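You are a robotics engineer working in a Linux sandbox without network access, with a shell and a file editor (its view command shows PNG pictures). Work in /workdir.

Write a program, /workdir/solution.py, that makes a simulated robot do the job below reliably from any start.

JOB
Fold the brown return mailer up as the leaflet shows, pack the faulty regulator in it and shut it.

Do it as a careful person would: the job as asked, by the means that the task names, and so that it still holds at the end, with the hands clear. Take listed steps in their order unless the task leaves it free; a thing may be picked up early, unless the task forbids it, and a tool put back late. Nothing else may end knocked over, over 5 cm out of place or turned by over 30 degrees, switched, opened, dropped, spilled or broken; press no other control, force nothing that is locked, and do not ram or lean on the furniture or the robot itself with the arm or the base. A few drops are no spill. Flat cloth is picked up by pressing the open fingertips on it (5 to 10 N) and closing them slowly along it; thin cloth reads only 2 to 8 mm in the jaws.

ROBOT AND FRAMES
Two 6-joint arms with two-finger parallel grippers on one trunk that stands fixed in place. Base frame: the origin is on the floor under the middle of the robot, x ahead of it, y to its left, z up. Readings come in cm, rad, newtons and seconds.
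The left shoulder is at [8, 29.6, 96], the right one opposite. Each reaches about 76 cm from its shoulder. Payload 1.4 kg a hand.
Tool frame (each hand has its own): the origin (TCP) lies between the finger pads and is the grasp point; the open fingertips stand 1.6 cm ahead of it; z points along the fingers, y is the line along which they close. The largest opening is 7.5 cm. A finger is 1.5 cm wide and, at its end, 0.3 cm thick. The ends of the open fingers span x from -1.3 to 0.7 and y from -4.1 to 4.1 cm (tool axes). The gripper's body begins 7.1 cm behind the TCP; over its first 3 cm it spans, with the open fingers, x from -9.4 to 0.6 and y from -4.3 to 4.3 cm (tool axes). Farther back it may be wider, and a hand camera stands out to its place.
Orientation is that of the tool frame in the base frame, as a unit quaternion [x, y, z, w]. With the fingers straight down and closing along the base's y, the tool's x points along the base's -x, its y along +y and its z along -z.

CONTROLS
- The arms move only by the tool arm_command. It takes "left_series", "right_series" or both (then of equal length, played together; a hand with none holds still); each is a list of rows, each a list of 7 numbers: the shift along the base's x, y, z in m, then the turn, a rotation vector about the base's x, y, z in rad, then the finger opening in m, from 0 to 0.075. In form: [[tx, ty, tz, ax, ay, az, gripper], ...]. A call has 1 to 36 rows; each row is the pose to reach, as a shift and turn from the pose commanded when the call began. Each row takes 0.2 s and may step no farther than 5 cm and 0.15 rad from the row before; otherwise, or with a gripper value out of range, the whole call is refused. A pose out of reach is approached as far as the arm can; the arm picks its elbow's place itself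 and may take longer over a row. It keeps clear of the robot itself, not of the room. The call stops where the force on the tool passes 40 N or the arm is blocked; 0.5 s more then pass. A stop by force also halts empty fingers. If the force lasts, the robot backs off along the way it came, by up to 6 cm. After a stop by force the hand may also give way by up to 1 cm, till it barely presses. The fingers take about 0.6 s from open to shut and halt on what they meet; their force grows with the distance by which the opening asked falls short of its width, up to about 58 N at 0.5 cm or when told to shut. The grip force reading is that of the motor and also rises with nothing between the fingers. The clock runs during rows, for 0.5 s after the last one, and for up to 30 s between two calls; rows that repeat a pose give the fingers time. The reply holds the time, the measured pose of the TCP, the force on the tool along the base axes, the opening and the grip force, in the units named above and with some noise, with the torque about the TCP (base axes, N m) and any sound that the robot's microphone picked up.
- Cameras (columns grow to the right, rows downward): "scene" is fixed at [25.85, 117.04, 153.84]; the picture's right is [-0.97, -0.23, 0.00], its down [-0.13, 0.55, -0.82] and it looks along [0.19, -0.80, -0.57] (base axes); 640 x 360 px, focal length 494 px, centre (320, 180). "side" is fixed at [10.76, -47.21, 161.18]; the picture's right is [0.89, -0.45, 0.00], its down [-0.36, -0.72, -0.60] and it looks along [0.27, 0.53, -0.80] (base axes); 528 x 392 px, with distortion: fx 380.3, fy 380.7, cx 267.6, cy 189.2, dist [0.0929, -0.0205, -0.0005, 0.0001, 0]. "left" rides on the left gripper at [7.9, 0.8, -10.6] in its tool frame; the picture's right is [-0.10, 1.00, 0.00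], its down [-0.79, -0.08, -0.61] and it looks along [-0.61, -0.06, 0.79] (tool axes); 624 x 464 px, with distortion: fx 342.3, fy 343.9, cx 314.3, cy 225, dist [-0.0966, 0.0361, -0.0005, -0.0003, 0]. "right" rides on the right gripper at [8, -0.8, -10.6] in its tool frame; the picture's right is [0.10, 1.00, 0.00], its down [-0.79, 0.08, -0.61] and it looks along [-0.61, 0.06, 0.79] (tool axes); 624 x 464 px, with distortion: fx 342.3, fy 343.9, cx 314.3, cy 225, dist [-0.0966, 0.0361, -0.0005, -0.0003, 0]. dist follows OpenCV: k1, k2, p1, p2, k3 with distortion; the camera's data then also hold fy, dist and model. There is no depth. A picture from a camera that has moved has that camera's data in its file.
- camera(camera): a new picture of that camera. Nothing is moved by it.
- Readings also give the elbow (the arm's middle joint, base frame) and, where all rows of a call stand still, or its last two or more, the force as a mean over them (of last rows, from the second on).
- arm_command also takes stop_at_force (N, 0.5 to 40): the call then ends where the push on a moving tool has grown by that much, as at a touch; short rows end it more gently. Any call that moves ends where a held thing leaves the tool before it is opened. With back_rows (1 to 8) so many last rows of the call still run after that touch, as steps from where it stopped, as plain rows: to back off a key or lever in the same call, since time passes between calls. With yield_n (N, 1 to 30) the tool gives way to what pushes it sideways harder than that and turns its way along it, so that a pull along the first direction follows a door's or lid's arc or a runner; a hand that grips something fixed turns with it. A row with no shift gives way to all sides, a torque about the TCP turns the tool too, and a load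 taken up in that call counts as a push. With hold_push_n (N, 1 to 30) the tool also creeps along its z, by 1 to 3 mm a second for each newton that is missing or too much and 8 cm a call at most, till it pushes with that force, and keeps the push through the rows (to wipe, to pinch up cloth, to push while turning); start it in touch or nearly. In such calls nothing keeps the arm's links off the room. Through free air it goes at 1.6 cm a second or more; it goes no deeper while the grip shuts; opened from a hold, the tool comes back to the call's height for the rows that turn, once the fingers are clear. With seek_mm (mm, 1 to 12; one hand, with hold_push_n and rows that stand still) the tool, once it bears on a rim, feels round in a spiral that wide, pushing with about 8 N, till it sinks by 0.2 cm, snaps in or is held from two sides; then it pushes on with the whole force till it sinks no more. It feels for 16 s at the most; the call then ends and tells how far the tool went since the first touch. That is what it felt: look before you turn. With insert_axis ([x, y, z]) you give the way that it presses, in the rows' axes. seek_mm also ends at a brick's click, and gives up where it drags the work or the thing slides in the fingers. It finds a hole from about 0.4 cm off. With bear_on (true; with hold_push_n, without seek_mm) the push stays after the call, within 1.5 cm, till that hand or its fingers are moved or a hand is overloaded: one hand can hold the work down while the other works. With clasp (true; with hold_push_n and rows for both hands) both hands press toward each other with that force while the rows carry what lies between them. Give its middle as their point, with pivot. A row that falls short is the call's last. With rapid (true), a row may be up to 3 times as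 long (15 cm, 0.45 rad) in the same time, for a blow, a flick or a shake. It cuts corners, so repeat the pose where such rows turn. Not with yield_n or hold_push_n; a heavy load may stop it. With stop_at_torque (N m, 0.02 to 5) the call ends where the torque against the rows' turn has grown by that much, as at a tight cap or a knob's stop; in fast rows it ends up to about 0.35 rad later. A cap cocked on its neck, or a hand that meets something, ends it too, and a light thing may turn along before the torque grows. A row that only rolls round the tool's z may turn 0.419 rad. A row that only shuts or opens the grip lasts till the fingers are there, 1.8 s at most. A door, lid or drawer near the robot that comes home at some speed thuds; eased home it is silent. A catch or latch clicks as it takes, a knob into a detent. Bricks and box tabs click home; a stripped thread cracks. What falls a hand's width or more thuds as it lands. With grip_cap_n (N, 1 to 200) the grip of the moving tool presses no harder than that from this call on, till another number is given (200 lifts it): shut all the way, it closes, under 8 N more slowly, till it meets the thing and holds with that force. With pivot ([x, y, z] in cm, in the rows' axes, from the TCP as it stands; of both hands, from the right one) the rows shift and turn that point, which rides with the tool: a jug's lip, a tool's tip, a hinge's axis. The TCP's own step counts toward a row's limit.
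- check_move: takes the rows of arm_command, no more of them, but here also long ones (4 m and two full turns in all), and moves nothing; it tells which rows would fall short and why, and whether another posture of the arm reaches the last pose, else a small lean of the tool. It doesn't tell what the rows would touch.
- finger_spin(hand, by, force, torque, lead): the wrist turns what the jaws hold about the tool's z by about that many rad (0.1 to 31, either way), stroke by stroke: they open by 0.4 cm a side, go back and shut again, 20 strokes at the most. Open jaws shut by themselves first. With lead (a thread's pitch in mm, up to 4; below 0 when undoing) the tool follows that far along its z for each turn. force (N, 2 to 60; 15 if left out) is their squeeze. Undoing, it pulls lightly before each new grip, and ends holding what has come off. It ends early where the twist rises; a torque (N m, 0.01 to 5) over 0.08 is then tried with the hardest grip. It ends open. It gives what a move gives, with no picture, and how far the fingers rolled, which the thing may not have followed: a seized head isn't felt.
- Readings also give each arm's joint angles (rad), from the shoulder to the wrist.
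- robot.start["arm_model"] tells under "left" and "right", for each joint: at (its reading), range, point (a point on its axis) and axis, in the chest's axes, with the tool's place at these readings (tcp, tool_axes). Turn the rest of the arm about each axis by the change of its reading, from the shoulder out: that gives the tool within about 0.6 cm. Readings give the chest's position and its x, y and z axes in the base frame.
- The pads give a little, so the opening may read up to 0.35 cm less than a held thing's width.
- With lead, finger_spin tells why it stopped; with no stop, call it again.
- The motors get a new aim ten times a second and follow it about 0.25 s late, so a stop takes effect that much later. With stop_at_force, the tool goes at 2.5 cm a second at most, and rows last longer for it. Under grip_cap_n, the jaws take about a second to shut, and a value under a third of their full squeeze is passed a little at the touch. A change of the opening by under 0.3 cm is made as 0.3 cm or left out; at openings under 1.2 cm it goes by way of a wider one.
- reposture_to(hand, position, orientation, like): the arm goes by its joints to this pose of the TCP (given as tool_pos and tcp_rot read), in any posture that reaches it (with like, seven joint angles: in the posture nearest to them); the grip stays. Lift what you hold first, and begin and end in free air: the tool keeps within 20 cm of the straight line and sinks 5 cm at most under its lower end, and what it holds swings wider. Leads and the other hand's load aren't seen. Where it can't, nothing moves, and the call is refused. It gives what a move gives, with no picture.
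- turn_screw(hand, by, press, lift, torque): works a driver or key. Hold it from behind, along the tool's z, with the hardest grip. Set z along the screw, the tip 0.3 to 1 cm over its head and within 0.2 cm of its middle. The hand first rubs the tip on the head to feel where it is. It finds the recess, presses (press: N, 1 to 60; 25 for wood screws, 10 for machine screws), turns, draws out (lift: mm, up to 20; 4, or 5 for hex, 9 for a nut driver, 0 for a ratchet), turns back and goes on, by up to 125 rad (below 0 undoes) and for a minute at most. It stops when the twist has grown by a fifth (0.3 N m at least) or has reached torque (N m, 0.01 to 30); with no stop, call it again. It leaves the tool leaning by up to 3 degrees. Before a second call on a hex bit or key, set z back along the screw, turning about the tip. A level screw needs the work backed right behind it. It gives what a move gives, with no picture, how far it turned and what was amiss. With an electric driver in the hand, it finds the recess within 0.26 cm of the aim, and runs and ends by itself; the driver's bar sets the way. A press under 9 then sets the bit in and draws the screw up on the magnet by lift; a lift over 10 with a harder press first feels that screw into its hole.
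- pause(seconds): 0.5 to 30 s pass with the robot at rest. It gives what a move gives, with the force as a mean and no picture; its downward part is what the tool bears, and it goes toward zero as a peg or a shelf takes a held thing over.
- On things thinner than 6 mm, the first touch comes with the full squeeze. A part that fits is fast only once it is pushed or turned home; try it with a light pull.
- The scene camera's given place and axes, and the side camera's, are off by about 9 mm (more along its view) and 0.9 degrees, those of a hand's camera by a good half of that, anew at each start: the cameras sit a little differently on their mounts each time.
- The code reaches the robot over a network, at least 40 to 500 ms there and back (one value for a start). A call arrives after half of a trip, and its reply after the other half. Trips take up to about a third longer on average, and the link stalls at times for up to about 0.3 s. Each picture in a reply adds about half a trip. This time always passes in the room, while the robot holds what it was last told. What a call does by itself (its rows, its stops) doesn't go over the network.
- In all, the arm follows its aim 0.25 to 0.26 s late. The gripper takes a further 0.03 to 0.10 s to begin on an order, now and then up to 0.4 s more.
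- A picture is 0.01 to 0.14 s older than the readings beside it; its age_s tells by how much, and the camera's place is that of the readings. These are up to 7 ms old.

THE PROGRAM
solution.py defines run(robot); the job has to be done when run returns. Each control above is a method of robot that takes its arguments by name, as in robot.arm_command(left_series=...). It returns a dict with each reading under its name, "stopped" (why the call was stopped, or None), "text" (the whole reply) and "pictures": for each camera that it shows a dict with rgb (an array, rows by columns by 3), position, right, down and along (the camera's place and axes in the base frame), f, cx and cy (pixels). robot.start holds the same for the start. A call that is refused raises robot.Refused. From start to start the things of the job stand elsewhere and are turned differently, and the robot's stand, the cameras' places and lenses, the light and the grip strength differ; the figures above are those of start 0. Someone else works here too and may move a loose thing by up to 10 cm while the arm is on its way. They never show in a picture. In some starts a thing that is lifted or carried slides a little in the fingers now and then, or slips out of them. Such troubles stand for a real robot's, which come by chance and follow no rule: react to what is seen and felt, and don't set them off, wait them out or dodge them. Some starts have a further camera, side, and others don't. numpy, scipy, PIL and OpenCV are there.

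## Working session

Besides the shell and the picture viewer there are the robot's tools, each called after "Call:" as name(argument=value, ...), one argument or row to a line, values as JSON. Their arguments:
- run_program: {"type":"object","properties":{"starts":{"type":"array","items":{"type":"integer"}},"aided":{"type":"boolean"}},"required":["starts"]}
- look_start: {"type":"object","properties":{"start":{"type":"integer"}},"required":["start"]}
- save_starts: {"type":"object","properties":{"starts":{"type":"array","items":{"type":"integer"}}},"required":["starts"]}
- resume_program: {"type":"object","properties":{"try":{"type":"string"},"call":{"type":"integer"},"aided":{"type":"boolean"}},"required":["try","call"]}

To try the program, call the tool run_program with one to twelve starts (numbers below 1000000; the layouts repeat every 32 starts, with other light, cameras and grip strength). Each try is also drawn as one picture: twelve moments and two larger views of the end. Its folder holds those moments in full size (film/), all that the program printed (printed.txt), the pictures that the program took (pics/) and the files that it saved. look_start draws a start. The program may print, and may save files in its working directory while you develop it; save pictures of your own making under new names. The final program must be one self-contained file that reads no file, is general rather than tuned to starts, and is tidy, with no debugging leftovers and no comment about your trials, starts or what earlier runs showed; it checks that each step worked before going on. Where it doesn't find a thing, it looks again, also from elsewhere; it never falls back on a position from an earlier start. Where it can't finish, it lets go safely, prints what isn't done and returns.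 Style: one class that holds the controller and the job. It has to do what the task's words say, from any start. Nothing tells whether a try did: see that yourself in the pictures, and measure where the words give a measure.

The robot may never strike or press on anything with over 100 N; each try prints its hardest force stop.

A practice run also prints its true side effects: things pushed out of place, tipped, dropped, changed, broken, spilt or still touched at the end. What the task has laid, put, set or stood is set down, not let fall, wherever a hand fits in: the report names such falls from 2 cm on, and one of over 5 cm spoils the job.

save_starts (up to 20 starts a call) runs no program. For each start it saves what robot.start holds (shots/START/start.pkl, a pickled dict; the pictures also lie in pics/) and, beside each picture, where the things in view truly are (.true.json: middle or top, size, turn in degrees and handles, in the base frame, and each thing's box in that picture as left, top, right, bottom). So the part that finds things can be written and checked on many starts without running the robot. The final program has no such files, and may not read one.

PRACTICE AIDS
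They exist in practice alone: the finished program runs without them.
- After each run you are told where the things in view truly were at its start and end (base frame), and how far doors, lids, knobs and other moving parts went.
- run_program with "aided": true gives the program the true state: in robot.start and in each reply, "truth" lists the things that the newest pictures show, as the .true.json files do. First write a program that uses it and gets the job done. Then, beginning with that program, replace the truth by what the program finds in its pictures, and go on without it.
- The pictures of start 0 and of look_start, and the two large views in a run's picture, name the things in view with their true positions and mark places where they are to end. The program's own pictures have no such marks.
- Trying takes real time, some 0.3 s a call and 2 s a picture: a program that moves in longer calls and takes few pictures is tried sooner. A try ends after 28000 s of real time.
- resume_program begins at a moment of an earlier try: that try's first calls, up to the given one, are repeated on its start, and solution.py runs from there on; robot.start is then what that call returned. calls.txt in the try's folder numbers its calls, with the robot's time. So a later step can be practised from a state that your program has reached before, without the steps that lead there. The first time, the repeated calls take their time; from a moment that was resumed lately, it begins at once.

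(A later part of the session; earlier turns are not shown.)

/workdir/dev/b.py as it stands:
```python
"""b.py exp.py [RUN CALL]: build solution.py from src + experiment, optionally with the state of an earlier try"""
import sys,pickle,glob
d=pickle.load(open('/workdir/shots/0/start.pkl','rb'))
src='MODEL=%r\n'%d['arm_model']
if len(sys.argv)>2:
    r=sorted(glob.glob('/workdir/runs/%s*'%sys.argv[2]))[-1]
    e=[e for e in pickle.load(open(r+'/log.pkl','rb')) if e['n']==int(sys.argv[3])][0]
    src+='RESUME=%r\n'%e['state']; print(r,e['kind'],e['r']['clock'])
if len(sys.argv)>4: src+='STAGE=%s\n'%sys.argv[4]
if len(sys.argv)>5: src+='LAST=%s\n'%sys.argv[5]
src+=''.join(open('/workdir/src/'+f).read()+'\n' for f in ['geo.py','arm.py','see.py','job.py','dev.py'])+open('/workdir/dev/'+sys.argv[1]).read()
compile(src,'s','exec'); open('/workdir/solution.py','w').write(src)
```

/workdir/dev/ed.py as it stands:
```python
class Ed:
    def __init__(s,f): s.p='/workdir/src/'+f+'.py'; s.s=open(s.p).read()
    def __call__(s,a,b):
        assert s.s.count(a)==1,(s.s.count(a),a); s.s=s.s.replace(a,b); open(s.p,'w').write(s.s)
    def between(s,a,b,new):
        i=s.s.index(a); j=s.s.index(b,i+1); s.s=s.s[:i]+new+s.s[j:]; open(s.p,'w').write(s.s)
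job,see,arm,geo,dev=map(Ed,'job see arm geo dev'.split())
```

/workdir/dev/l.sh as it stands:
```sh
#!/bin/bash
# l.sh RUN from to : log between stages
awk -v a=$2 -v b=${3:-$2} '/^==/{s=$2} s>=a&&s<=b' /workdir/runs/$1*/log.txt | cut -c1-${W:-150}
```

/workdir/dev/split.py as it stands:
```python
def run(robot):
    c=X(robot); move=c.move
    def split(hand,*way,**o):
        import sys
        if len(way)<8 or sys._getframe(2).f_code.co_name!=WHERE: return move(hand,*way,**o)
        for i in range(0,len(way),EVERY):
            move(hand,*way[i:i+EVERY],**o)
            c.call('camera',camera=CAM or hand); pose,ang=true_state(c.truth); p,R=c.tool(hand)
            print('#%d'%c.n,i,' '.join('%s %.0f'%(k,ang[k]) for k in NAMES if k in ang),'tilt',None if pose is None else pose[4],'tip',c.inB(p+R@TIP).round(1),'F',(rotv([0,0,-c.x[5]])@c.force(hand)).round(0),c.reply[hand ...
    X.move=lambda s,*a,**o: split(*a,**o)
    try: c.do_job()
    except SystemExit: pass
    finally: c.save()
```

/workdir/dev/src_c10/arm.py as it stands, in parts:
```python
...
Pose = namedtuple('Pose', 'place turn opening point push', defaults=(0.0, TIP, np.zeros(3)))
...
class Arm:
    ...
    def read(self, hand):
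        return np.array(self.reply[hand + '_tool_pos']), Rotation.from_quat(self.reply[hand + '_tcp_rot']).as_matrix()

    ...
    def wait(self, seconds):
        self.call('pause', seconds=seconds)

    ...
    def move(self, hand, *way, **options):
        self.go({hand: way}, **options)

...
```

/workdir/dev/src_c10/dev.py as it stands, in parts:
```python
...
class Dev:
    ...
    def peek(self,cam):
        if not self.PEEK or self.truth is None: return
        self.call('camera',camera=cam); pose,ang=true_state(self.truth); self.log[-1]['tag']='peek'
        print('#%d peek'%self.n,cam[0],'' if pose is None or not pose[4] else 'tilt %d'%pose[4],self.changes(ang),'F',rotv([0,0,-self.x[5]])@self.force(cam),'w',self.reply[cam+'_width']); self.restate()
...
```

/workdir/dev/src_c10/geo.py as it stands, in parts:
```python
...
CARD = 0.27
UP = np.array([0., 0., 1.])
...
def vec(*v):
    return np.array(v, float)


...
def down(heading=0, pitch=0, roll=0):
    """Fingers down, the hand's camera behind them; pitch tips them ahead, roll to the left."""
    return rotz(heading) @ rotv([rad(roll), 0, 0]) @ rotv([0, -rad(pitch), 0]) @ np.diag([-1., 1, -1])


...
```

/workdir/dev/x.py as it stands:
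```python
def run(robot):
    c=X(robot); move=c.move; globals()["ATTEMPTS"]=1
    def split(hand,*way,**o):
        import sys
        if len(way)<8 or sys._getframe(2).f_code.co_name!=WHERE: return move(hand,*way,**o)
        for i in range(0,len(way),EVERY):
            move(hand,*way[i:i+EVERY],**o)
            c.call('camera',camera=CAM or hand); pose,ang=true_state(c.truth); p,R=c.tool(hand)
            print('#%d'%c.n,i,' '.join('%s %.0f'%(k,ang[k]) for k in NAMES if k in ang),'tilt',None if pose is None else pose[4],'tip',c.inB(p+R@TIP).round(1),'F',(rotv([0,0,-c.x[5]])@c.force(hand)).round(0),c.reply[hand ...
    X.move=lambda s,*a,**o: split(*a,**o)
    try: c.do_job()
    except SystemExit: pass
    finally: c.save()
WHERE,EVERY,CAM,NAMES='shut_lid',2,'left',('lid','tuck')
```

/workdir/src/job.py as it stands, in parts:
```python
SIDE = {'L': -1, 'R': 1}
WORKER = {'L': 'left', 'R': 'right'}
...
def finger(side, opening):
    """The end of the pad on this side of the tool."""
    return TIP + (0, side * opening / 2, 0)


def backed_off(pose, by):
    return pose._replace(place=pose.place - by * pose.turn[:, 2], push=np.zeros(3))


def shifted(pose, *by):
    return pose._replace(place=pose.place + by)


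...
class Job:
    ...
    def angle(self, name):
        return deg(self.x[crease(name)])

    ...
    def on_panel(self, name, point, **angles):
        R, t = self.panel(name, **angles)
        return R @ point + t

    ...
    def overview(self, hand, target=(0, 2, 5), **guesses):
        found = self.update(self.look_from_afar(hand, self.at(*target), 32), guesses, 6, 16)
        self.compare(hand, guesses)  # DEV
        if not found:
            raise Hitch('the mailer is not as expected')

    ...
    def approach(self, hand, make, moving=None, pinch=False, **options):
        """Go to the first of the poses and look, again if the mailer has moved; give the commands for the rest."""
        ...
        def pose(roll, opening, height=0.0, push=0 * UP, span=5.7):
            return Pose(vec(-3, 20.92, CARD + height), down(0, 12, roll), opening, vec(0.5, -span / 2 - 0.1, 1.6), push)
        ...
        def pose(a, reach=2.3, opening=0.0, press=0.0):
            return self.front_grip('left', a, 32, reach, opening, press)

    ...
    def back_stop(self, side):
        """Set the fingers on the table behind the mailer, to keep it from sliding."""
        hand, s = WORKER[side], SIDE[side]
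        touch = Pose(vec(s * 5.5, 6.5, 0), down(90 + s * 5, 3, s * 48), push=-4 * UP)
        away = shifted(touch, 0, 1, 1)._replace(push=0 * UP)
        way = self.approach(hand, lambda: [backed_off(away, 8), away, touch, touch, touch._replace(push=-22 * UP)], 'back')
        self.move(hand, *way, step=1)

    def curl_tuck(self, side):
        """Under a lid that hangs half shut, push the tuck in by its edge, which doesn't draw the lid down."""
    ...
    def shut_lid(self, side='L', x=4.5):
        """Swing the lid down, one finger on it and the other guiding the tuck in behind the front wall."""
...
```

Call:
resume_program(
  try="073_start14",
  call=328,
  aided=true,
)

```text
start 14: the program ran to its end; ended at 966 s after 49 calls; force stops 0; side effects: none; picture: runs/077_start14/film.png
truly, at the start (base frame, cm): brown return mailer middle [37.8, 19.0, 74.1], turned -108.0 degrees; faulty regulator middle [43.5, -23.0, 76.0], turned 97.0 degrees; brown return mailer inside top [38.1, 18.8, 74.3], turned -108.0 degrees; brown return mailer left front ear middle [33.5, 32.4, 74.1], turned to -0.0 degrees (shut 90.0, open 0.0); brown return mailer front wall middle [29.9, 21.5, 74.1], turned to 0.0 degrees (shut 90.0, open 0.0); brown return mailer left outer wall middle [41.4, 30.4, 74.1], turned to -0.0 degrees (shut 90.0, open 0.0); brown return mailer left wall top middle [42.3, 33.2, 74.1], turned to 0.0 degrees (shut 90.0, open 0.0); brown return mailer left inner wall middle [43.2, 36.0, 74.1], turned to 0.0 degrees (shut 90.0, open 0.0); brown return mailer right inner wall middle [32.3, 1.9, 74.1], turned to 0.0 degrees (shut 90.0, open 0.0); brown return mailer left back ear middle [49.0, 27.4, 74.1], turned to 0.0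 degrees (shut 90.0, open 0.0); brown return mailer back wall middle [45.7, 16.4, 74.1], turned to -0.0 degrees (shut 90.0, open 0.0); brown return mailer right wall top middle [33.2, 4.7, 74.1], turned to 0.0 degrees (shut 90.0, open 0.0); brown return mailer right front ear middle [26.5, 10.5, 74.1], turned to -0.0 degrees (shut 90.0, open 0.0); brown return mailer right outer wall middle [34.1, 7.5, 74.1], turned to -0.0 degrees (shut 90.0, open 0.0); brown return mailer right back ear middle [42.1, 5.6, 74.1], turned to 0.0 degrees (shut 90.0, open 0.0); brown return mailer left lid wing middle [56.6, 23.6, 74.1], turned to 0.0 degrees (shut 90.0, open 0.0)
truly, at the end (base frame, cm): brown return mailer middle [42.3, 12.9, 74.1], turned -86.0 degrees; regulator tray middle [43.5, -23.4, 74.7], turned 97.0 degrees; brown return mailer left lid wing middle [41.6, 21.0, 81.2], turned to 92.5 degrees (shut 90.0, open 0.0); brown return mailer left wall top middle [41.6, 21.9, 79.5], turned to 89.2 degrees (shut 90.0, open 0.0); brown return mailer left outer wall middle [41.6, 22.2, 76.8], turned to 89.5 degrees (shut 90.0, open 0.0); brown return mailer left inner wall middle [41.7, 21.5, 76.9], turned to 90.0 degrees (shut 90.0, open 0.0); brown return mailer tuck flap middle [36.7, 12.5, 85.2], turned to 50.7 degrees (shut 90.0, open 0.0); brown return mailer lid middle [43.4, 13.0, 82.6], turned to 53.3 degrees (shut 90.0, open 0.0); brown return mailer front wall middle [36.7, 12.5, 76.8], turned to 90.8 degrees (shut 90.0, open 0.0); brown return mailer back wall middle [47.9, 13.3, 76.8], turned to 91.2 degrees (shut 90.0, open 0.0)
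truly, parts that move: brown return mailer left front ear turns from 90 (shut) to 0 (open) degrees: -0 at the start, -0 to -0 on the way, -0 at the end; brown return mailer front wall turns from 90 (shut) to 0 (open) degrees: 0 at the start, 0 to 91.5 on the way, 90.8 at the end; brown return mailer left outer wall turns from 90 (shut) to 0 (open) degrees: -0 at the start, -0 to 89.5 on the way, 89.5 at the end; brown return mailer left wall top turns from 90 (shut) to 0 (open) degrees: 0 at the start, 0 to 89.7 on the way, 89.2 at the end; brown return mailer left inner wall turns from 90 (shut) to 0 (open) degrees: 0 at the start, 0 to 90 on the way, 90 at the end; brown return mailer right inner wall turns from 90 (shut) to 0 (open) degrees: 0 at the start, 0 to 86.9 on the way, 86.9 at the end; brown return mailer left back ear turns from 90 (shut) to 0 (open) degrees: 0 at the start, 0 to 0 on the way, 0 at the end; brown return mailer back wall turns from 90 (shut) to 0 (open) degrees: -0 at the start, -0 to 91.5 on the way, 91.2 at the end
20 377 Not done: folding the crease "lid", and all that comes after it.
```

```bash
cd /workdir && bash dev/l.sh 077_start14 20 20
```

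```text
== 20 folding the crease "lid" 328
#331 l (42.1 12.2 -85) err(0.7 -0.2 -1.1)  | lid=55 tuck=55 509/7 98%191 s4 f0.64
#333 r (42.3 12.0 -85) err(0.9 -0.4 -1.0)  |  419/1 96%55 s9 
#336 l (42.1 11.8 -85) err(0.7 -0.6 -0.9)  |  657/2 96%59 s3 
#339 peek l  tuck 103 F [-1.56 -2.98  0.7 ] w 0.0
#342 l (42.8 12.1 -84) err(0.4 -0.7 -1.1) tuck 64 | lid=52 tuck=65 495/2 99%205 s13 f0.64
#344 l (43.0 12.1 -85) err(0.6 -0.7 -1.5)  |  646/3 92%77 s1 
#346 0 lid 56 tuck 64 tilt 0.0 tip [ 4.4 -3.1 10.4] F [ 2.  4. -0.] 6.07
#348 2 lid 59 tuck 72 tilt 0.0 tip [ 4.3 -3.3  9.8] F [4. 3. 0.] 5.08
#350 4 lid 59 tuck 77 tilt 0.0 tip [ 4.3 -3.5  9.6] F [2. 3. 0.] 4.4
#352 6 lid 61 tuck 79 tilt 0.0 tip [ 4.3 -3.6  9.4] F [2. 2. 0.] 4.11
#354 8 lid 63 tuck 81 tilt 0.0 tip [ 4.3 -3.6  9.1] F [2. 2. 2.] 3.84
#356 10 lid 64 tuck 84 tilt 0.0 tip [ 4.4 -3.6  8.9] F [ 3.  2. -0.] 3.84
#358 12 lid 65 tuck 87 tilt 0.0 tip [ 4.4 -3.6  8.7] F [2. 1. 1.] 3.55
#360 14 lid 67 tuck 95 tilt 0.0 tip [ 4.3 -3.5  8.4] F [ 3. -2.  2.] 3.08
#362 16 lid 71 tuck 92 tilt 0.0 tip [ 4.3 -3.8  7.7] F [-2. -5.  7.] 3.03
#364 18 lid 75 tuck 88 tilt 0.0 tip [ 4.2 -4.   7. ] F [-2. -8.  8.] 3.06
#365 peek l  lid 75 tuck 88 F [-1.63 -7.68  8.5 ] w 3.06
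#367 peek l  lid 78 tuck 84 F [-0.27 -2.89  4.6 ] w 3.76
#370 peek l  lid 87 tuck 34 F [-0.88 -2.93 19.  ] w 4.95
#376 l (42.9 12.3 -86) err(0.6 -0.6 -0.8) lid 53 tuck 51 | lid=55 tuck!(51)=90 502/25 61%268 s8 f0.64
   not yet folding the crease "lid" [55]
Not done: folding the crease "lid", and all that comes after it.
```

```bash
cd /workdir && cat > dev/e.py <<'EOF'
exec(open('/workdir/dev/ed.py').read())
job.between("    def curl_tuck(self, side):","    def shut_lid(","")
job('''        if 35 < self.angle('lid') <= 66:
            self.curl_tuck(side)
''','')
job.between('''        """Set the fingers on the table behind''',"        self.move(hand, *way, step=1)",'''        """Set the fingers on the table against the back wall, to keep the mailer from sliding."""
        hand, s = WORKER[side], SIDE[side]
        touch = Pose(vec(s * 5.5, 5.6, 0), down(90 + s * 5, 3, s * 48), push=-4 * UP)
        away, against = (shifted(touch, 0, *by)._replace(push=0 * UP) for by in ((2, 1), (0, 0.8)))
        way = self.approach(hand, lambda: [backed_off(away, 8), away, against, touch, touch, touch._replace(push=-22 * UP)], 'back')
''')
job.between("        def on_lid(a, lean, force):","            return way + [on_lid(",'''        def by_edge(lid, tuck):
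            turn = down(90 + s * 90, 20, -s * np.interp(tuck, [50, 65, 90, 125], [12, 4, 8, 30]))
            edge = self.on_panel('tuck', (x, 26.6, -CARD / 2), lid=lid, tuck=tuck)
            return Pose(edge + np.interp(tuck, [80, 125], [1, 0]) * turn[:, 2], turn, 7.5, finger(s, 7.5))

        def on_lid(a, lean, force):
            return Pose(self.on_panel('lid', (x, 19.6, -CARD / 2), lid=a), down(90 + s * 90, 20, -s * lean), 5.0, finger(-s, 5.0), -force * UP)

        def poses():
            lid, tuck, guided = self.angle('lid'), self.angle('tuck'), 126 + 2 * self.attempt
            if lid < 35:
                way = [pose(lid, tuck, 1.5)]
                way += [pose(np.interp(k, [0, 3, 16], [lid, lid + 6, 57]), np.interp(k, [0, 3, 8, 13, 16], [tuck, 92, 102, 113, guided]),
                             np.interp(k, [0, 3, 6], [1.5, 0.8, 0])) for k in range(1, 17)]
            else:
                # A lid that has been down before is limp; pushed by its edge, the tuck doesn't draw it along.
                way = [shifted(by_edge(lid, tuck), 0, -1, 0), *map(by_edge, np.linspace(lid, 48, 12), np.linspace(tuck, guided + 4, 12))]
                way += [pose(52, guided + 4, slack) for slack in (4, 3, 2, 1, 0)]
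            way += [pose(*step) for step in ((61, guided), (65, guided), (69, guided - 2, 0, 1), (72, 112, 0, 2))]
            way = [on_lid(lid - 3, 20, 0)] if lid > 66 else way
            way.insert(0, shifted(way[0], 0, 0, 4))
''')
EOF
python3 dev/e.py && python3 dev/b.py x.py 073_start14 328 20 20
```

```text
/workdir/runs/073_start14 pic 869.9
```

Call:
resume_program(
  try="073_start14",
  call=328,
  aided=true,
)

```text
start 14: the program ran to its end; ended at 948 s after 45 calls; force stops 0; side effects: none; picture: runs/078_start14/film.png
truly, at the start (base frame, cm): brown return mailer middle [37.8, 19.0, 74.1], turned -108.0 degrees; faulty regulator middle [43.5, -23.0, 76.0], turned 97.0 degrees; brown return mailer inside top [38.1, 18.8, 74.3], turned -108.0 degrees; brown return mailer left front ear middle [33.5, 32.4, 74.1], turned to -0.0 degrees (shut 90.0, open 0.0); brown return mailer front wall middle [29.9, 21.5, 74.1], turned to 0.0 degrees (shut 90.0, open 0.0); brown return mailer left outer wall middle [41.4, 30.4, 74.1], turned to -0.0 degrees (shut 90.0, open 0.0); brown return mailer left wall top middle [42.3, 33.2, 74.1], turned to 0.0 degrees (shut 90.0, open 0.0); brown return mailer left inner wall middle [43.2, 36.0, 74.1], turned to 0.0 degrees (shut 90.0, open 0.0); brown return mailer right inner wall middle [32.3, 1.9, 74.1], turned to 0.0 degrees (shut 90.0, open 0.0); brown return mailer left back ear middle [49.0, 27.4, 74.1], turned to 0.0 degrees (shut 90.0, open 0.0); brown return mailer back wall middle [45.7, 16.4, 74.1], turned to -0.0 degrees (shut 90.0, open 0.0); brown return mailer right wall top middle [33.2, 4.7, 74.1], turned to 0.0 degrees (shut 90.0, open 0.0); brown return mailer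 right front ear middle [26.5, 10.5, 74.1], turned to -0.0 degrees (shut 90.0, open 0.0); brown return mailer right outer wall middle [34.1, 7.5, 74.1], turned to -0.0 degrees (shut 90.0, open 0.0); brown return mailer right back ear middle [42.1, 5.6, 74.1], turned to 0.0 degrees (shut 90.0, open 0.0); brown return mailer left lid wing middle [56.6, 23.6, 74.1], turned to 0.0 degrees (shut 90.0, open 0.0)
truly, at the end (base frame, cm): brown return mailer middle [39.3, 12.9, 74.1], turned -84.0 degrees; brown return mailer left lid wing middle [39.3, 21.0, 82.9], turned to 92.4 degrees (shut 90.0, open 0.0); regulator tray middle [43.5, -23.4, 74.7], turned 97.0 degrees; brown return mailer left wall top middle [38.3, 21.8, 79.5], turned to 89.6 degrees (shut 90.0, open 0.0); brown return mailer left outer wall middle [38.3, 22.2, 76.8], turned to 89.5 degrees (shut 90.0, open 0.0); brown return mailer left inner wall middle [38.4, 21.5, 76.9], turned to 89.7 degrees (shut 90.0, open 0.0); brown return mailer tuck flap middle [36.3, 12.6, 88.1], turned to 61.4 degrees (shut 90.0, open 0.0); brown return mailer lid middle [41.8, 13.1, 83.9], turned to 36.3 degrees (shut 90.0, open 0.0); brown return mailer front wall middle [33.7, 12.3, 76.8], turned to 90.5 degrees (shut 90.0, open 0.0); brown return mailer back wall middle [44.9, 13.5, 76.8], turned to 89.2 degrees (shut 90.0, open 0.0)
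truly, parts that move: brown return mailer left front ear turns from 90 (shut) to 0 (open) degrees: -0 at the start, -0 to -0 on the way, -0 at the end; brown return mailer front wall turns from 90 (shut) to 0 (open) degrees: 0 at the start, 0 to 90.8 on the way, 90.5 at the end; brown return mailer left outer wall turns from 90 (shut) to 0 (open) degrees: -0 at the start, -0 to 89.5 on the way, 89.5 at the end; brown return mailer left wall top turns from 90 (shut) to 0 (open) degrees: 0 at the start, 0 to 89.7 on the way, 89.6 at the end; brown return mailer left inner wall turns from 90 (shut) to 0 (open) degrees: 0 at the start, 0 to 89.7 on the way, 89.7 at the end; brown return mailer right inner wall turns from 90 (shut) to 0 (open) degrees: 0 at the start, 0 to 87.1 on the way, 87.1 at the end; brown return mailer left back ear turns from 90 (shut) to 0 (open) degrees: 0 at the start, 0 to 0 on the way, 0 at the end; brown return mailer back wall turns from 90 (shut) to 0 (open) degrees: -0 at the start, -0 to 91.5 on the way, 89.2 at the end
20 373 Not done: folding the crease "lid", and all that comes after it.
```

```bash
cd /workdir && bash dev/l.sh 078_start14 20 20
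```

```text
== 20 folding the crease "lid" 328
#331 l (42.1 12.1 -85) err(0.7 -0.3 -1.2)  | lid=55 tuck=55 511/5 98%191 s4 f0.63
   plan right back tilt 8 margin 0.14 gap -0.2 2 6
#333 r (42.4 12.0 -85) err(1.0 -0.4 -1.3)  |  418/5 96%57 s9 
   plan right back tilt 12 margin 0.14 gap -0.1 2 6
#336 l (42.0 11.9 -86) err(0.7 -0.5 -0.8)  |  681/5 94%50 s5 
#338 0 lid 53 tuck 51 tilt 0.0 tip [ 4.8 -4.  10.4] F [-2. -4. -0.] 7.46
#340 2 lid 57 tuck 54 tilt 1.0 tip [ 4.8 -3.6  9.3] F [-3. -6.  6.] 7.5
#342 4 lid 61 tuck 53 tilt 4.0 tip [ 4.7 -3.4  8.9] F [-1. -5. 15.] 7.51
#344 6 lid 64 tuck 54 tilt 4.0 tip [ 4.5 -3.4  8.6] F [ 1. -6. 13.] 7.51
#346 8 lid 54 tuck 85 tilt 0.0 tip [ 4.6 -1.8  8.5] F [ 3.  3. -0.] 7.5
#348 10 lid 48 tuck 89 tilt 0.0 tip [ 4.5 -0.8  9.2] F [3. 3. 0.] 7.48
#350 12 lid 43 tuck 89 tilt 0.0 tip [ 4.5 -0.7 10.2] F [ 2.  2. -1.] 6.89
  #351 ['stopped in row 2 (left hand): the held thing left the tool; the commanded pose is now the measured one']
#353 14 lid 36 tuck 100 tilt 0.0 tip [ 4.7 -0.7 10.4] F [-0.  2. -2.] 4.79
#355 16 lid 32 tuck 107 tilt 0.0 tip [ 4.9 -0.7 10.6] F [3. 5. 2.] 4.51
#357 18 lid 44 tuck 106 tilt 3.0 tip [ 4.8 -1.1  9.5] F [-1. -2.  9.] 4.52
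#358 peek l tilt 3 lid 44 tuck 106 F [-0.83 -1.64  8.7 ] w 4.52
#360 peek l tilt 6 lid 51 F [-3.81 -1.31 10.6 ] w 4.54
#363 peek l  lid 34 tuck 128 F [-3.22  2.45 20.8 ] w 5.13
  #364 ['stopped in row 7 (left hand): the held thing left the tool; the commanded pose is now the measured one']
#372 l (41.0 12.1 -86) err(1.7 -0.8 -1.3) lid 36 tuck 61 | lid=37 tuck!(61)=90 460/16 68%155 s22 f0.56
   not yet folding the crease "lid" [37]
Not done: folding the crease "lid", and all that comes after it.
```

```bash
cd /workdir && cat > dev/e.py <<'EOF'
exec(open('/workdir/dev/ed.py').read())
job.between("        def by_edge(lid, tuck):","        def on_lid(","")
job.between("            if lid < 35:\n","            way += [pose(*step) for step in ((61",'''            way = [pose(lid, tuck, 1.5)]
            way += [pose(np.interp(k, [0, 3, 16], [lid, 0.9 * lid + 5.7, 57]), np.interp(k, [0, 3, 8, 13, 16], [tuck, 92, 102, 113, guided]),
                         np.interp(k, [0, 3, 6], [1.5, 0.8, 0])) for k in range(1, 17)]
''')
job('''    def shut_lid(self, side='L', x=4.5):''','''    def reopen_lid(self, side):
        """Push the tuck of a lid that hangs half shut in by its edge, which curls the one and raises the other."""
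        hand, s = WORKER[side], SIDE[side]

        def pose(lid, tuck, ahead=0.0):
            edge = self.on_panel('tuck', (3, 26.6, 0), lid=lid, tuck=tuck)
            return Pose(edge - (0, 0.3 + ahead, 1), down(90 + s * 90, 20, -s * max(lid + tuck - 150, 0)))

        def poses():
            lid, tuck = self.angle('lid'), self.angle('tuck')
            begin, end = pose(lid, tuck, 1.5), pose(30, 75, 1)
            way = [*map(pose, np.linspace(lid, 40, 10), np.linspace(tuck, 130, 10)), *map(pose, np.linspace(35, 5, 7), [130] * 7)]
            return [backed_off(begin, 5), begin, *way, pose(20, 105), end, backed_off(end, 5)]
        way = self.approach(hand, poses, 'lid')
        self.move(hand, *way[:-3], step=1.5)
        self.wait(10)
        self.peek(hand)  # DEV
        self.move(hand, *way[-3:], step=1.5)
        self.overview(hand, lid=28, tuck=72)

    def shut_lid(self, side='L', x=4.5):''')
job('''        self.back_stop('R' if side == 'L' else 'L')
''','''        self.back_stop('R' if side == 'L' else 'L')
        if 40 < self.angle('lid') <= 66:
            self.reopen_lid(side)
''')
EOF
python3 dev/e.py && sed -i "s/!=WHERE/not in WHERE/" dev/x.py dev/split.py && sed -i "s/^WHERE.*/WHERE,EVERY,CAM,NAMES='shut_lid reopen_lid',2,'left',('lid','tuck')/" dev/x.py && python3 dev/b.py x.py 073_start14 328 20 20
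```

```text
/workdir/runs/073_start14 pic 869.9
```

Call:
resume_program(
  try="073_start14",
  call=328,
  aided=true,
)

```text
start 14: the program crashed; ended at 870 s after 0 calls; force stops 0; side effects: none; picture: runs/079_start14/film.png
truly, at the start (base frame, cm): brown return mailer middle [37.8, 19.0, 74.1], turned -108.0 degrees; faulty regulator middle [43.5, -23.0, 76.0], turned 97.0 degrees; brown return mailer inside top [38.1, 18.8, 74.3], turned -108.0 degrees; brown return mailer left front ear middle [33.5, 32.4, 74.1], turned to -0.0 degrees (shut 90.0, open 0.0); brown return mailer front wall middle [29.9, 21.5, 74.1], turned to 0.0 degrees (shut 90.0, open 0.0); brown return mailer left outer wall middle [41.4, 30.4, 74.1], turned to -0.0 degrees (shut 90.0, open 0.0); brown return mailer left wall top middle [42.3, 33.2, 74.1], turned to 0.0 degrees (shut 90.0, open 0.0); brown return mailer left inner wall middle [43.2, 36.0, 74.1], turned to 0.0 degrees (shut 90.0, open 0.0); brown return mailer right inner wall middle [32.3, 1.9, 74.1], turned to 0.0 degrees (shut 90.0, open 0.0); brown return mailer left back ear middle [49.0, 27.4, 74.1], turned to 0.0 degrees (shut 90.0, open 0.0); brown return mailer back wall middle [45.7, 16.4, 74.1], turned to -0.0 degrees (shut 90.0, open 0.0); brown return mailer right wall top middle [33.2, 4.7, 74.1], turned to 0.0 degrees (shut 90.0, open 0.0); brown return mailer right front ear middle [26.5, 10.5, 74.1], turned to -0.0 degrees (shut 90.0, open 0.0); brown return mailer right outer wall middle [34.1, 7.5, 74.1], turned to -0.0 degrees (shut 90.0, open 0.0); brown return mailer right back ear middle [42.1, 5.6, 74.1], turned to 0.0 degrees (shut 90.0, open 0.0); brown return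 mailer left lid wing middle [56.6, 23.6, 74.1], turned to 0.0 degrees (shut 90.0, open 0.0)
truly, at the end (base frame, cm): brown return mailer middle [41.4, 12.4, 74.1], turned -84.0 degrees; brown return mailer tuck flap middle [35.8, 11.8, 85.1], turned to 50.7 degrees (shut 90.0, open 0.0); brown return mailer lid middle [42.4, 12.5, 82.6], turned to 53.6 degrees (shut 90.0, open 0.0); brown return mailer left lid wing middle [40.4, 20.5, 81.1], turned to 92.6 degrees (shut 90.0, open 0.0); brown return mailer left wall top middle [40.5, 21.4, 79.5], turned to 89.7 degrees (shut 90.0, open 0.0); brown return mailer right lid wing middle [42.1, 4.3, 81.1], turned to 92.6 degrees (shut 90.0, open 0.0); brown return mailer front wall middle [35.8, 11.8, 76.8], turned to 90.8 degrees (shut 90.0, open 0.0); brown return mailer left inner wall middle [40.5, 21.0, 76.9], turned to 89.5 degrees (shut 90.0, open 0.0); brown return mailer right wall top middle [42.3, 3.4, 79.4], turned to 92.4 degrees (shut 90.0, open 0.0); brown return mailer left outer wall middle [40.4, 21.7, 76.8], turned to 89.5 degrees (shut 90.0, open 0.0); brown return mailer back wall middle [47.0, 13.0, 76.8], turned to 91.3 degrees (shut 90.0, open 0.0); brown return mailer right outer wall middle [42.4, 3.1, 76.8], turned to 89.5 degrees (shut 90.0, open 0.0); regulator tray middle [43.5, -23.4, 74.7], turned 97.0 degrees; return mailer leaflet middle [79.0, 15.0, 87.3], turned -90.0 degrees
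truly, parts that move: brown return mailer left front ear turns from 90 (shut) to 0 (open) degrees: -0 at the start, -0 to -0 on the way, -0 at the end; brown return mailer front wall turns from 90 (shut) to 0 (open) degrees: 0 at the start, 0 to 90.8 on the way, 90.8 at the end; brown return mailer left outer wall turns from 90 (shut) to 0 (open) degrees: -0 at the start, -0 to 89.5 on the way, 89.5 at the end; brown return mailer left wall top turns from 90 (shut) to 0 (open) degrees: 0 at the start, 0 to 89.7 on the way, 89.7 at the end; brown return mailer left inner wall turns from 90 (shut) to 0 (open) degrees: 0 at the start, 0 to 89.5 on the way, 89.5 at the end; brown return mailer right inner wall turns from 90 (shut) to 0 (open) degrees: 0 at the start, 0 to 0 on the way, 0 at the end; brown return mailer left back ear turns from 90 (shut) to 0 (open) degrees: 0 at the start, 0 to 0 on the way, 0 at the end; brown return mailer back wall turns from 90 (shut) to 0 (open) degrees: -0 at the start, -0 to 91.3 on the way, 91.3 at the end
20 328 == 20 folding the crease "lid" 328
Traceback (most recent call last):
  File "solution.py", line 1764, in run
    try: c.do_job()
         ~~~~~~~~^^
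  File "solution.py", line 896, in do_job
    self.fold('lid', 85, 82, self.shut_lid)
    ~~~~~~~~~^^^^^^^^^^^^^^^^^^^^^^^^^^^^^^
  File "solution.py", line 926, in fold
    self.achieve(f'folding the crease "{name}"', lambda: work(*arguments),
    ~~~~~~~~~~~~^^^^^^^^^^^^^^^^^^^^^^^^^^^^^^^^^^^^^^^^^^^^^^^^^^^^^^^^^^
  File "solution.py", line 1749, in achieve
    Job.achieve(self,task,work,done,creases)
    ~~~~~~~~~~~^^^^^^^^^^^^^^^^^^^^^^^^^^^^^
  File "solution.py", line 914, in achieve
    work()
    ~~~~^^
  File "solution.py", line 926, in <lambda>
    self.achieve(f'folding the crease "{name}"', lambda: work(*arguments),
                                                         ~~~~^^^^^^^^^^^^
  File "solution.py", line 1662, in shut_lid
    self.withdraw()
    ~~~~~~~~~~~~~^^
  File "solution.py", line 934, in withdraw
    step(hand)
    ~~~~^^^^^^
  File "solution.py", line 1061, in park
    self.travel(hand, (place, down(heading, 15), None))
    ~~~~~~~~~~~^^^^^^^^^^^^^^^^^^^^^^^^^^^^^^^^^^^^^^^^
  File "solution.py", line 481, in travel
    self.move(hand, *way, step=4.5, turn=0.14, **options)
    ~~~~~~~~~^^^^^^^^^^^^^^^^^^^^^^^^^^^^^^^^^^^^^^^^^^^^
  File "solution.py", line 1763, in <lambda>
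    X.move=lambda s,*a,**o: split(*a,**o)
                            ~~~~~^^^^^^^^
  File "solution.py", line 1758, in split
    if len(way)<8 or sys._getframe(2).f_code.co_namenot in WHERE: return move(hand,*way,**o)
                     ^^^^^^^^^^^^^^^^^^^^^^^^^^^^^^^^^^
AttributeError: 'code' object has no attribute 'co_namenot'. Did you mean: 'co_name'?
```

```bash
cd /workdir && bash dev/l.sh 079_start14 20 20
```

```text
== 20 folding the crease "lid" 328
```

```bash
cd /workdir && sed -i "s/co_namenot in/co_name not in/" dev/x.py dev/split.py && python3 dev/b.py x.py 073_start14 328 20 20
```

```text
/workdir/runs/073_start14 pic 869.9
```

Call:
resume_program(
  try="073_start14",
  call=328,
  aided=true,
)

```text
start 14: the program ran to its end; ended at 974 s after 66 calls; force stops 0; side effects: none; picture: runs/080_start14/film.png
truly, at the start (base frame, cm): brown return mailer middle [37.8, 19.0, 74.1], turned -108.0 degrees; faulty regulator middle [43.5, -23.0, 76.0], turned 97.0 degrees; brown return mailer inside top [38.1, 18.8, 74.3], turned -108.0 degrees; brown return mailer left front ear middle [33.5, 32.4, 74.1], turned to -0.0 degrees (shut 90.0, open 0.0); brown return mailer front wall middle [29.9, 21.5, 74.1], turned to 0.0 degrees (shut 90.0, open 0.0); brown return mailer left outer wall middle [41.4, 30.4, 74.1], turned to -0.0 degrees (shut 90.0, open 0.0); brown return mailer left wall top middle [42.3, 33.2, 74.1], turned to 0.0 degrees (shut 90.0, open 0.0); brown return mailer left inner wall middle [43.2, 36.0, 74.1], turned to 0.0 degrees (shut 90.0, open 0.0); brown return mailer right inner wall middle [32.3, 1.9, 74.1], turned to 0.0 degrees (shut 90.0, open 0.0); brown return mailer left back ear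 middle [49.0, 27.4, 74.1], turned to 0.0 degrees (shut 90.0, open 0.0); brown return mailer back wall middle [45.7, 16.4, 74.1], turned to -0.0 degrees (shut 90.0, open 0.0); brown return mailer right wall top middle [33.2, 4.7, 74.1], turned to 0.0 degrees (shut 90.0, open 0.0); brown return mailer right front ear middle [26.5, 10.5, 74.1], turned to -0.0 degrees (shut 90.0, open 0.0); brown return mailer right outer wall middle [34.1, 7.5, 74.1], turned to -0.0 degrees (shut 90.0, open 0.0); brown return mailer right back ear middle [42.1, 5.6, 74.1], turned to 0.0 degrees (shut 90.0, open 0.0); brown return mailer left lid wing middle [56.6, 23.6, 74.1], turned to 0.0 degrees (shut 90.0, open 0.0)
truly, at the end (base frame, cm): regulator tray middle [43.5, -23.4, 74.7], turned 97.0 degrees; brown return mailer left wall top middle [41.1, 21.6, 79.5], turned to 89.6 degrees (shut 90.0, open 0.0); brown return mailer left outer wall middle [41.1, 21.9, 76.8], turned to 89.5 degrees (shut 90.0, open 0.0); brown return mailer left inner wall middle [41.1, 21.2, 76.9], turned to 89.6 degrees (shut 90.0, open 0.0); brown return mailer left lid wing middle [41.2, 20.7, 77.3], turned to 92.5 degrees (shut 90.0, open 0.0); brown return mailer lid middle [41.5, 12.6, 79.2], turned to 91.1 degrees (shut 90.0, open 0.0); brown return mailer front wall middle [35.8, 12.4, 76.8], turned to 89.2 degrees (shut 90.0, open 0.0); brown return mailer tuck flap middle [36.1, 12.4, 76.7], turned to 88.4 degrees (shut 90.0, open 0.0); brown return mailer back wall middle [47.0, 12.8, 76.8], turned to 91.3 degrees (shut 90.0, open 0.0)
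truly, parts that move: brown return mailer left front ear turns from 90 (shut) to 0 (open) degrees: -0 at the start, -0 to -0 on the way, -0 at the end; brown return mailer front wall turns from 90 (shut) to 0 (open) degrees: 0 at the start, 0 to 91.5 on the way, 89.2 at the end; brown return mailer left outer wall turns from 90 (shut) to 0 (open) degrees: -0 at the start, -0 to 89.5 on the way, 89.5 at the end; brown return mailer left wall top turns from 90 (shut) to 0 (open) degrees: 0 at the start, 0 to 89.7 on the way, 89.6 at the end; brown return mailer left inner wall turns from 90 (shut) to 0 (open) degrees: 0 at the start, 0 to 89.6 on the way, 89.6 at the end; brown return mailer right inner wall turns from 90 (shut) to 0 (open) degrees: 0 at the start, 0 to 87 on the way, 87 at the end; brown return mailer left back ear turns from 90 (shut) to 0 (open) degrees: 0 at the start, 0 to 0 on the way, 0 at the end; brown return mailer back wall turns from 90 (shut) to 0 (open) degrees: -0 at the start, -0 to 91.3 on the way, 91.3 at the end
20 394 The regulator is packed and the mailer is shut.
```

```bash
cd /workdir && bash dev/l.sh 080_start14 20 20
```

```text
== 20 folding the crease "lid" 328
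#331 l (42.1 12.2 -85) err(0.7 -0.2 -1.1)  | lid=55 tuck=55 512/5 98%192 s4 f0.63
   plan right back tilt 8 margin 0.13 gap -0.2 2 6
#333 r (42.3 12.0 -85) err(0.9 -0.4 -1.2)  |  406/6 96%56 s8 
   plan right back tilt 12 margin 0.13 gap -0.1 2 6
#336 l (42.0 11.8 -86) err(0.8 -0.6 -0.9)  |  701/1 96%53 s4 
#338 0 lid 53 tuck 52 tilt 0.0 tip [ 3.  -8.1  9.4] F [-1. -4. -0.] 0.0
#340 2 lid 52 tuck 64 tilt 0.0 tip [ 2.9 -7.6  8.7] F [-2. -4.  0.] 0.0
#342 4 lid 50 tuck 79 tilt 0.0 tip [ 2.9 -6.7  8.3] F [-2. -7. -0.] 0.0
#344 6 lid 48 tuck 92 tilt 0.0 tip [ 2.9 -5.7  8. ] F [-1. -6.  0.] 0.0
#346 8 lid 48 tuck 104 tilt 0.0 tip [ 2.9 -4.5  7.6] F [ 3.  2. -1.] 0.0
#348 10 lid 45 tuck 110 tilt 4.0 tip [ 2.8 -3.1  8.5] F [-1. -5.  1.] 0.0
#350 12 lid 36 tuck 110 tilt 5.0 tip [ 2.7 -2.4 10. ] F [-2. -6.  0.] 0.0
#352 14 lid 29 tuck 112 tilt 6.0 tip [ 2.7 -1.5 11.1] F [-3. -9.  0.] 0.0
#354 16 lid 22 tuck 113 tilt 6.0 tip [ 2.6 -0.3 12. ] F [-3. -7.  1.] 0.0
#356 peek l tilt 6 lid 22 tuck 113 F [-2.59 -3.82  1.5 ] w 0.0
#359 l (42.2 11.9 -88) err(0.8 -0.7 -0.5) lid 38 tuck 66 | lid=36 tuck!(66)=75 463/1 95%190 s13 f0.63
#361 l (42.2 12.1 -88) err(0.8 -0.5 -1.2)  |  544/1 97%61 s12 
#363 0 lid 41 tuck 68 tilt 0.0 tip [ 4.3 -1.6 13. ] F [-3. -5.  0.] 5.19
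#365 2 lid 44 tuck 74 tilt 0.0 tip [ 4.3 -1.8 12.1] F [-1. -1.  2.] 5.19
#367 4 lid 47 tuck 81 tilt 0.0 tip [ 4.4 -2.3 11.4] F [3. 5. 0.] 4.4
#369 6 lid 52 tuck 82 tilt 0.0 tip [ 4.3 -2.6 10.9] F [-0.  1.  0.] 4.17
#371 8 lid 55 tuck 84 tilt 0.0 tip [ 4.4 -2.9 10.4] F [3. 3. 2.] 3.88
#373 10 lid 58 tuck 86 tilt 0.0 tip [ 4.4 -3.1  9.9] F [3. 3. 1.] 3.88
#375 12 lid 62 tuck 92 tilt 0.0 tip [ 4.4 -3.1  9.5] F [2. 2. 1.] 3.59
#377 14 lid 67 tuck 95 tilt 0.0 tip [ 4.4 -3.3  8.7] F [ 2. -1.  2.] 3.32
#379 16 lid 72 tuck 92 tilt 0.0 tip [ 4.4 -3.1  8.6] F [ -3. -14.  21.] 3.03
#381 18 lid 72 tuck 92 tilt 0.0 tip [ 4.4 -3.1  8.2] F [ -3. -19.  27.] 3.03
#382 peek l  back 85 lid 72 tuck 92 F [ -3.46 -19.31  27.3 ] w 3.03
#384 peek l  back 89 lid 75 tuck 99 F [1.12 0.77 4.2 ] w 3.77
#387 peek l  back 91 lid 91 tuck 88 F [-1.21 -0.37  4.4 ] w 4.96
#393 l (42.2 12.0 -89) err(0.8 -0.6 -0.5)  | lid=89 473/3 91%283 s7 f0.83
The regulator is packed and the mailer is shut.
```

```bash
cd /workdir && cat > dev/e.py <<'EOF'
exec(open('/workdir/dev/ed.py').read())
job("*map(pose, np.linspace(35, 5, 7), [130] * 7)]","*map(pose, np.linspace(34, -8, 8), [130] * 8)]")
job("pose(lid, tuck, 1.5), pose(30, 75, 1)","pose(lid, tuck, 1.5), pose(24, 68, 1)")
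job("pose(20, 105), end,","pose(10, 100), end,")
job("self.overview(hand, lid=28, tuck=72)","self.overview(hand, lid=28, tuck=66)")
job("(x, 25.1, -CARD / 2), lid=lid, tuck=tuck)","(x, np.interp(lid, [40, 57], [25.7, 25.1]), -CARD / 2), lid=lid, tuck=tuck)")
job.between("            way += [pose(np.interp(k, [0, 3, 16]","            way += [pose(*step) for step in ((61",'''            way += [pose(np.interp(k, [0, 9, 16], [lid, max(lid, 24), 57]), np.interp(k, [0, 3, 9, 14], [tuck, 92, 120, guided]),
                         np.interp(k, [0, 3, 9], [1.5, 0.8, 0])) for k in range(1, 17)]
''')
EOF
python3 dev/e.py && python3 dev/b.py x.py 073_start14 328 20 20
```

```text
/workdir/runs/073_start14 pic 869.9
```

Call:
resume_program(
  try="073_start14",
  call=328,
  aided=true,
)

```text
start 14: the program ran to its end; ended at 977 s after 68 calls; force stops 0; side effects: none; picture: runs/081_start14/film.png
truly, at the start (base frame, cm): brown return mailer middle [37.8, 19.0, 74.1], turned -108.0 degrees; faulty regulator middle [43.5, -23.0, 76.0], turned 97.0 degrees; brown return mailer inside top [38.1, 18.8, 74.3], turned -108.0 degrees; brown return mailer left front ear middle [33.5, 32.4, 74.1], turned to -0.0 degrees (shut 90.0, open 0.0); brown return mailer front wall middle [29.9, 21.5, 74.1], turned to 0.0 degrees (shut 90.0, open 0.0); brown return mailer left outer wall middle [41.4, 30.4, 74.1], turned to -0.0 degrees (shut 90.0, open 0.0); brown return mailer left wall top middle [42.3, 33.2, 74.1], turned to 0.0 degrees (shut 90.0, open 0.0); brown return mailer left inner wall middle [43.2, 36.0, 74.1], turned to 0.0 degrees (shut 90.0, open 0.0); brown return mailer right inner wall middle [32.3, 1.9, 74.1], turned to 0.0 degrees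 (shut 90.0, open 0.0); brown return mailer left back ear middle [49.0, 27.4, 74.1], turned to 0.0 degrees (shut 90.0, open 0.0); brown return mailer back wall middle [45.7, 16.4, 74.1], turned to -0.0 degrees (shut 90.0, open 0.0); brown return mailer right wall top middle [33.2, 4.7, 74.1], turned to 0.0 degrees (shut 90.0, open 0.0); brown return mailer right front ear middle [26.5, 10.5, 74.1], turned to -0.0 degrees (shut 90.0, open 0.0); brown return mailer right outer wall middle [34.1, 7.5, 74.1], turned to -0.0 degrees (shut 90.0, open 0.0); brown return mailer right back ear middle [42.1, 5.6, 74.1], turned to 0.0 degrees (shut 90.0, open 0.0); brown return mailer left lid wing middle [56.6, 23.6, 74.1], turned to 0.0 degrees (shut 90.0, open 0.0)
truly, at the end (base frame, cm): brown return mailer inside top [41.6, 12.7, 74.3], turned -89.0 degrees; regulator tray middle [43.5, -23.4, 74.7], turned 97.0 degrees; brown return mailer left wall top middle [41.0, 21.7, 79.5], turned to 89.6 degrees (shut 90.0, open 0.0); brown return mailer left outer wall middle [41.0, 22.0, 76.8], turned to 89.5 degrees (shut 90.0, open 0.0); brown return mailer left inner wall middle [41.0, 21.3, 76.9], turned to 89.6 degrees (shut 90.0, open 0.0); brown return mailer left lid wing middle [41.0, 20.8, 77.3], turned to 92.5 degrees (shut 90.0, open 0.0); brown return mailer front wall middle [35.5, 12.5, 76.8], turned to 89.1 degrees (shut 90.0, open 0.0); brown return mailer lid middle [41.2, 12.6, 79.2], turned to 91.0 degrees (shut 90.0, open 0.0); brown return mailer tuck flap middle [35.8, 12.5, 76.7], turned to 88.5 degrees (shut 90.0, open 0.0); brown return mailer back wall middle [46.8, 12.8, 76.8], turned to 91.4 degrees (shut 90.0, open 0.0)
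truly, parts that move: brown return mailer left front ear turns from 90 (shut) to 0 (open) degrees: -0 at the start, -0 to -0 on the way, -0 at the end; brown return mailer front wall turns from 90 (shut) to 0 (open) degrees: 0 at the start, 0 to 90.8 on the way, 89.1 at the end; brown return mailer left outer wall turns from 90 (shut) to 0 (open) degrees: -0 at the start, -0 to 89.5 on the way, 89.5 at the end; brown return mailer left wall top turns from 90 (shut) to 0 (open) degrees: 0 at the start, 0 to 89.7 on the way, 89.6 at the end; brown return mailer left inner wall turns from 90 (shut) to 0 (open) degrees: 0 at the start, 0 to 89.6 on the way, 89.6 at the end; brown return mailer right inner wall turns from 90 (shut) to 0 (open) degrees: 0 at the start, 0 to 87 on the way, 87 at the end; brown return mailer left back ear turns from 90 (shut) to 0 (open) degrees: 0 at the start, 0 to 0 on the way, 0 at the end; brown return mailer back wall turns from 90 (shut) to 0 (open) degrees: -0 at the start, -0 to 91.4 on the way, 91.4 at the end
20 396 The regulator is packed and the mailer is shut.
```

```bash
cd /workdir && bash dev/l.sh 081_start14 20 20 | cut -c1-100;  python3 dev/b.py x.py 073_start14 306 20 20
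```

```text
== 20 folding the crease "lid" 328
#331 l (42.1 12.2 -85) err(0.7 -0.2 -1.2)  | lid=55 tuck=55 514/5 99%194 s3 f0.62
   plan right back tilt 8 margin 0.13 gap -0.2 2 6
#333 r (42.4 12.0 -85) err(1.0 -0.4 -1.0)  |  399/6 96%54 s7 
   plan right back tilt 12 margin 0.12 gap -0.1 2 6
#336 l (42.1 11.8 -86) err(0.9 -0.6 -0.9)  |  701/2 95%38 s4 
#338 0 lid 53 tuck 52 tilt 0.0 tip [ 2.9 -8.1  9.4] F [2. 1. 1.] 0.0
#340 2 lid 52 tuck 64 tilt 0.0 tip [ 3.  -7.6  8.7] F [-1. -4.  0.] 0.0
#342 4 lid 51 tuck 79 tilt 0.0 tip [ 2.9 -6.7  8.2] F [-2. -5.  1.] 0.0
#344 6 lid 48 tuck 93 tilt 0.0 tip [ 2.9 -5.6  8. ] F [-1. -7. -1.] 0.0
#346 8 lid 48 tuck 105 tilt 0.0 tip [ 2.9 -4.5  7.6] F [ 2.  2. -0.] 0.0
#348 10 lid 44 tuck 111 tilt 4.0 tip [ 2.8 -3.1  8.6] F [-2. -7.  1.] 0.0
#350 12 lid 34 tuck 111 tilt 5.0 tip [ 2.7 -2.2 10.4] F [-3. -7.  2.] 0.0
#352 14 lid 25 tuck 113 tilt 5.0 tip [ 2.6 -0.9 11.6] F [-3. -8.  0.] 0.0
#354 16 lid 17 tuck 114 tilt 7.0 tip [ 2.6  0.6 12.5] F [-3. -7.  1.] 0.0
#356 18 lid 11 tuck 116 tilt 7.0 tip [ 2.6  1.5 12.9] F [-2. -7.  1.] 0.0
#358 peek l tilt 7 lid 11 tuck 116 F [-2.21 -4.05  1.4 ] w 0.0
#361 l (42.5 12.0 -88) err(1.0 -0.7 -0.6) lid 27 tuck 69 | lid=25 tuck=74 492/14 84%221 s18 f0.57
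#363 l (42.3 12.0 -89) err(0.8 -0.7 -1.4)  |  453/2 92%68 s4 
#365 0 lid 28 tuck 71 tilt 0.0 tip [ 4.4 -0.3 14.7] F [-0.  0.  2.] 5.37
#367 2 lid 30 tuck 80 tilt 0.0 tip [ 4.3 -0.5 13.9] F [ 0. -1.  2.] 5.08
#369 4 lid 31 tuck 88 tilt 0.0 tip [ 4.2 -0.5 13.2] F [-2. -4.  2.] 4.79
#371 6 lid 31 tuck 94 tilt 0.0 tip [ 4.2 -0.4 12.8] F [ 0. -2.  2.] 4.52
#373 8 lid 34 tuck 100 tilt 0.0 tip [ 4.3 -0.5 12.6] F [-1. -2.  4.] 3.67
#375 10 lid 46 tuck 104 tilt 0.0 tip [ 4.4 -1.5 11.1] F [1. 2. 2.] 3.71
#377 12 lid 54 tuck 108 tilt 0.0 tip [ 4.4 -2.1 10.1] F [2. 2. 1.] 3.43
#379 14 lid 60 tuck 111 tilt 0.0 tip [ 4.4 -2.6  9.2] F [3. 1. 1.] 3.15
#381 16 lid 64 tuck 116 tilt 0.0 tip [ 4.5 -2.9  8.4] F [-1. -2.  4.] 3.04
#383 18 lid 68 tuck 114 tilt 0.0 tip [ 4.5 -3.   7.8] F [-1. -4.  6.] 3.08
#384 peek l  lid 68 tuck 114 F [-1.29 -3.67  5.5 ] w 3.08
#386 peek l  lid 73 tuck 107 F [ 0.69 -0.42  3.6 ] w 3.64
#389 peek l  lid 91 tuck 88 F [-1.31 -0.57  9.1 ] w 5.02
#395 l (42.1 12.1 -89) err(0.9 -0.5 -0.4)  | lid=89 474/1 91%269 s5 f0.82
The regulator is packed and the mailer is shut.
/workdir/runs/073_start14 pic 803.5
```

Call:
resume_program(
  try="073_start14",
  call=306,
  aided=true,
)

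```text
start 14: the program ran to its end; ended at 884 s after 42 calls; force stops 0; side effects: none; picture: runs/082_start14/film.png
truly, at the start (base frame, cm): brown return mailer middle [37.8, 19.0, 74.1], turned -108.0 degrees; faulty regulator middle [43.5, -23.0, 76.0], turned 97.0 degrees; brown return mailer inside top [38.1, 18.8, 74.3], turned -108.0 degrees; brown return mailer left front ear middle [33.5, 32.4, 74.1], turned to -0.0 degrees (shut 90.0, open 0.0); brown return mailer front wall middle [29.9, 21.5, 74.1], turned to 0.0 degrees (shut 90.0, open 0.0); brown return mailer left outer wall middle [41.4, 30.4, 74.1], turned to -0.0 degrees (shut 90.0, open 0.0); brown return mailer left wall top middle [42.3, 33.2, 74.1], turned to 0.0 degrees (shut 90.0, open 0.0); brown return mailer left inner wall middle [43.2, 36.0, 74.1], turned to 0.0 degrees (shut 90.0, open 0.0); brown return mailer right inner wall middle [32.3, 1.9, 74.1], turned to 0.0 degrees (shut 90.0, open 0.0); brown return mailer left back ear middle [49.0, 27.4, 74.1], turned to 0.0 degrees (shut 90.0, open 0.0); brown return mailer back wall middle [45.7, 16.4, 74.1], turned to -0.0 degrees (shut 90.0, open 0.0); brown return mailer right wall top middle [33.2, 4.7, 74.1], turned to 0.0 degrees (shut 90.0, open 0.0); brown return mailer right front ear middle [26.5, 10.5, 74.1], turned to -0.0 degrees (shut 90.0, open 0.0); brown return mailer right outer wall middle [34.1, 7.5, 74.1], turned to -0.0 degrees (shut 90.0, open 0.0); brown return mailer right back ear middle [42.1, 5.6, 74.1], turned to 0.0 degrees (shut 90.0, open 0.0); brown return mailer left lid wing middle [56.6, 23.6, 74.1], turned to 0.0 degrees (shut 90.0, open 0.0)
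truly, at the end (base frame, cm): brown return mailer middle [40.3, 12.4, 74.1], turned -87.0 degrees; faulty regulator middle [40.7, 12.3, 75.9], turned 93.0 degrees; brown return mailer inside top [40.7, 12.4, 74.3], turned -87.0 degrees; regulator tray middle [43.5, -23.4, 74.7], turned 97.0 degrees; brown return mailer left wall top middle [39.8, 21.4, 79.5], turned to 89.7 degrees (shut 90.0, open 0.0); brown return mailer left outer wall middle [39.8, 21.7, 76.8], turned to 89.5 degrees (shut 90.0, open 0.0); brown return mailer left inner wall middle [39.8, 21.0, 76.9], turned to 89.6 degrees (shut 90.0, open 0.0); brown return mailer left lid wing middle [39.8, 20.5, 77.3], turned to 92.6 degrees (shut 90.0, open 0.0); brown return mailer lid middle [40.3, 12.4, 79.2], turned to 91.0 degrees (shut 90.0, open 0.0); brown return mailer front wall middle [34.6, 12.0, 76.8], turned to 89.1 degrees (shut 90.0, open 0.0); brown return mailer tuck flap middle [34.9, 12.1, 76.7], turned to 88.5 degrees (shut 90.0, open 0.0); brown return mailer back wall middle [45.9, 12.7, 76.8], turned to 91.4 degrees (shut 90.0, open 0.0)
truly, parts that move: brown return mailer left front ear turns from 90 (shut) to 0 (open) degrees: -0 at the start, -0 to 89.5 on the way, 89.5 at the end; brown return mailer front wall turns from 90 (shut) to 0 (open) degrees: 0 at the start, 0 to 90.6 on the way, 89.1 at the end; brown return mailer left outer wall turns from 90 (shut) to 0 (open) degrees: -0 at the start, -0 to 89.5 on the way, 89.5 at the end; brown return mailer left wall top turns from 90 (shut) to 0 (open) degrees: 0 at the start, 0 to 89.8 on the way, 89.7 at the end; brown return mailer left inner wall turns from 90 (shut) to 0 (open) degrees: 0 at the start, 0 to 89.6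 on the way, 89.6 at the end; brown return mailer right inner wall turns from 90 (shut) to 0 (open) degrees: 0 at the start, 0 to 87 on the way, 87 at the end; brown return mailer left back ear turns from 90 (shut) to 0 (open) degrees: 0 at the start, 0 to 89.5 on the way, 89.5 at the end; brown return mailer back wall turns from 90 (shut) to 0 (open) degrees: -0 at the start, -0 to 91.5 on the way, 91.4 at the end
20 348 The regulator is packed and the mailer is shut.
```

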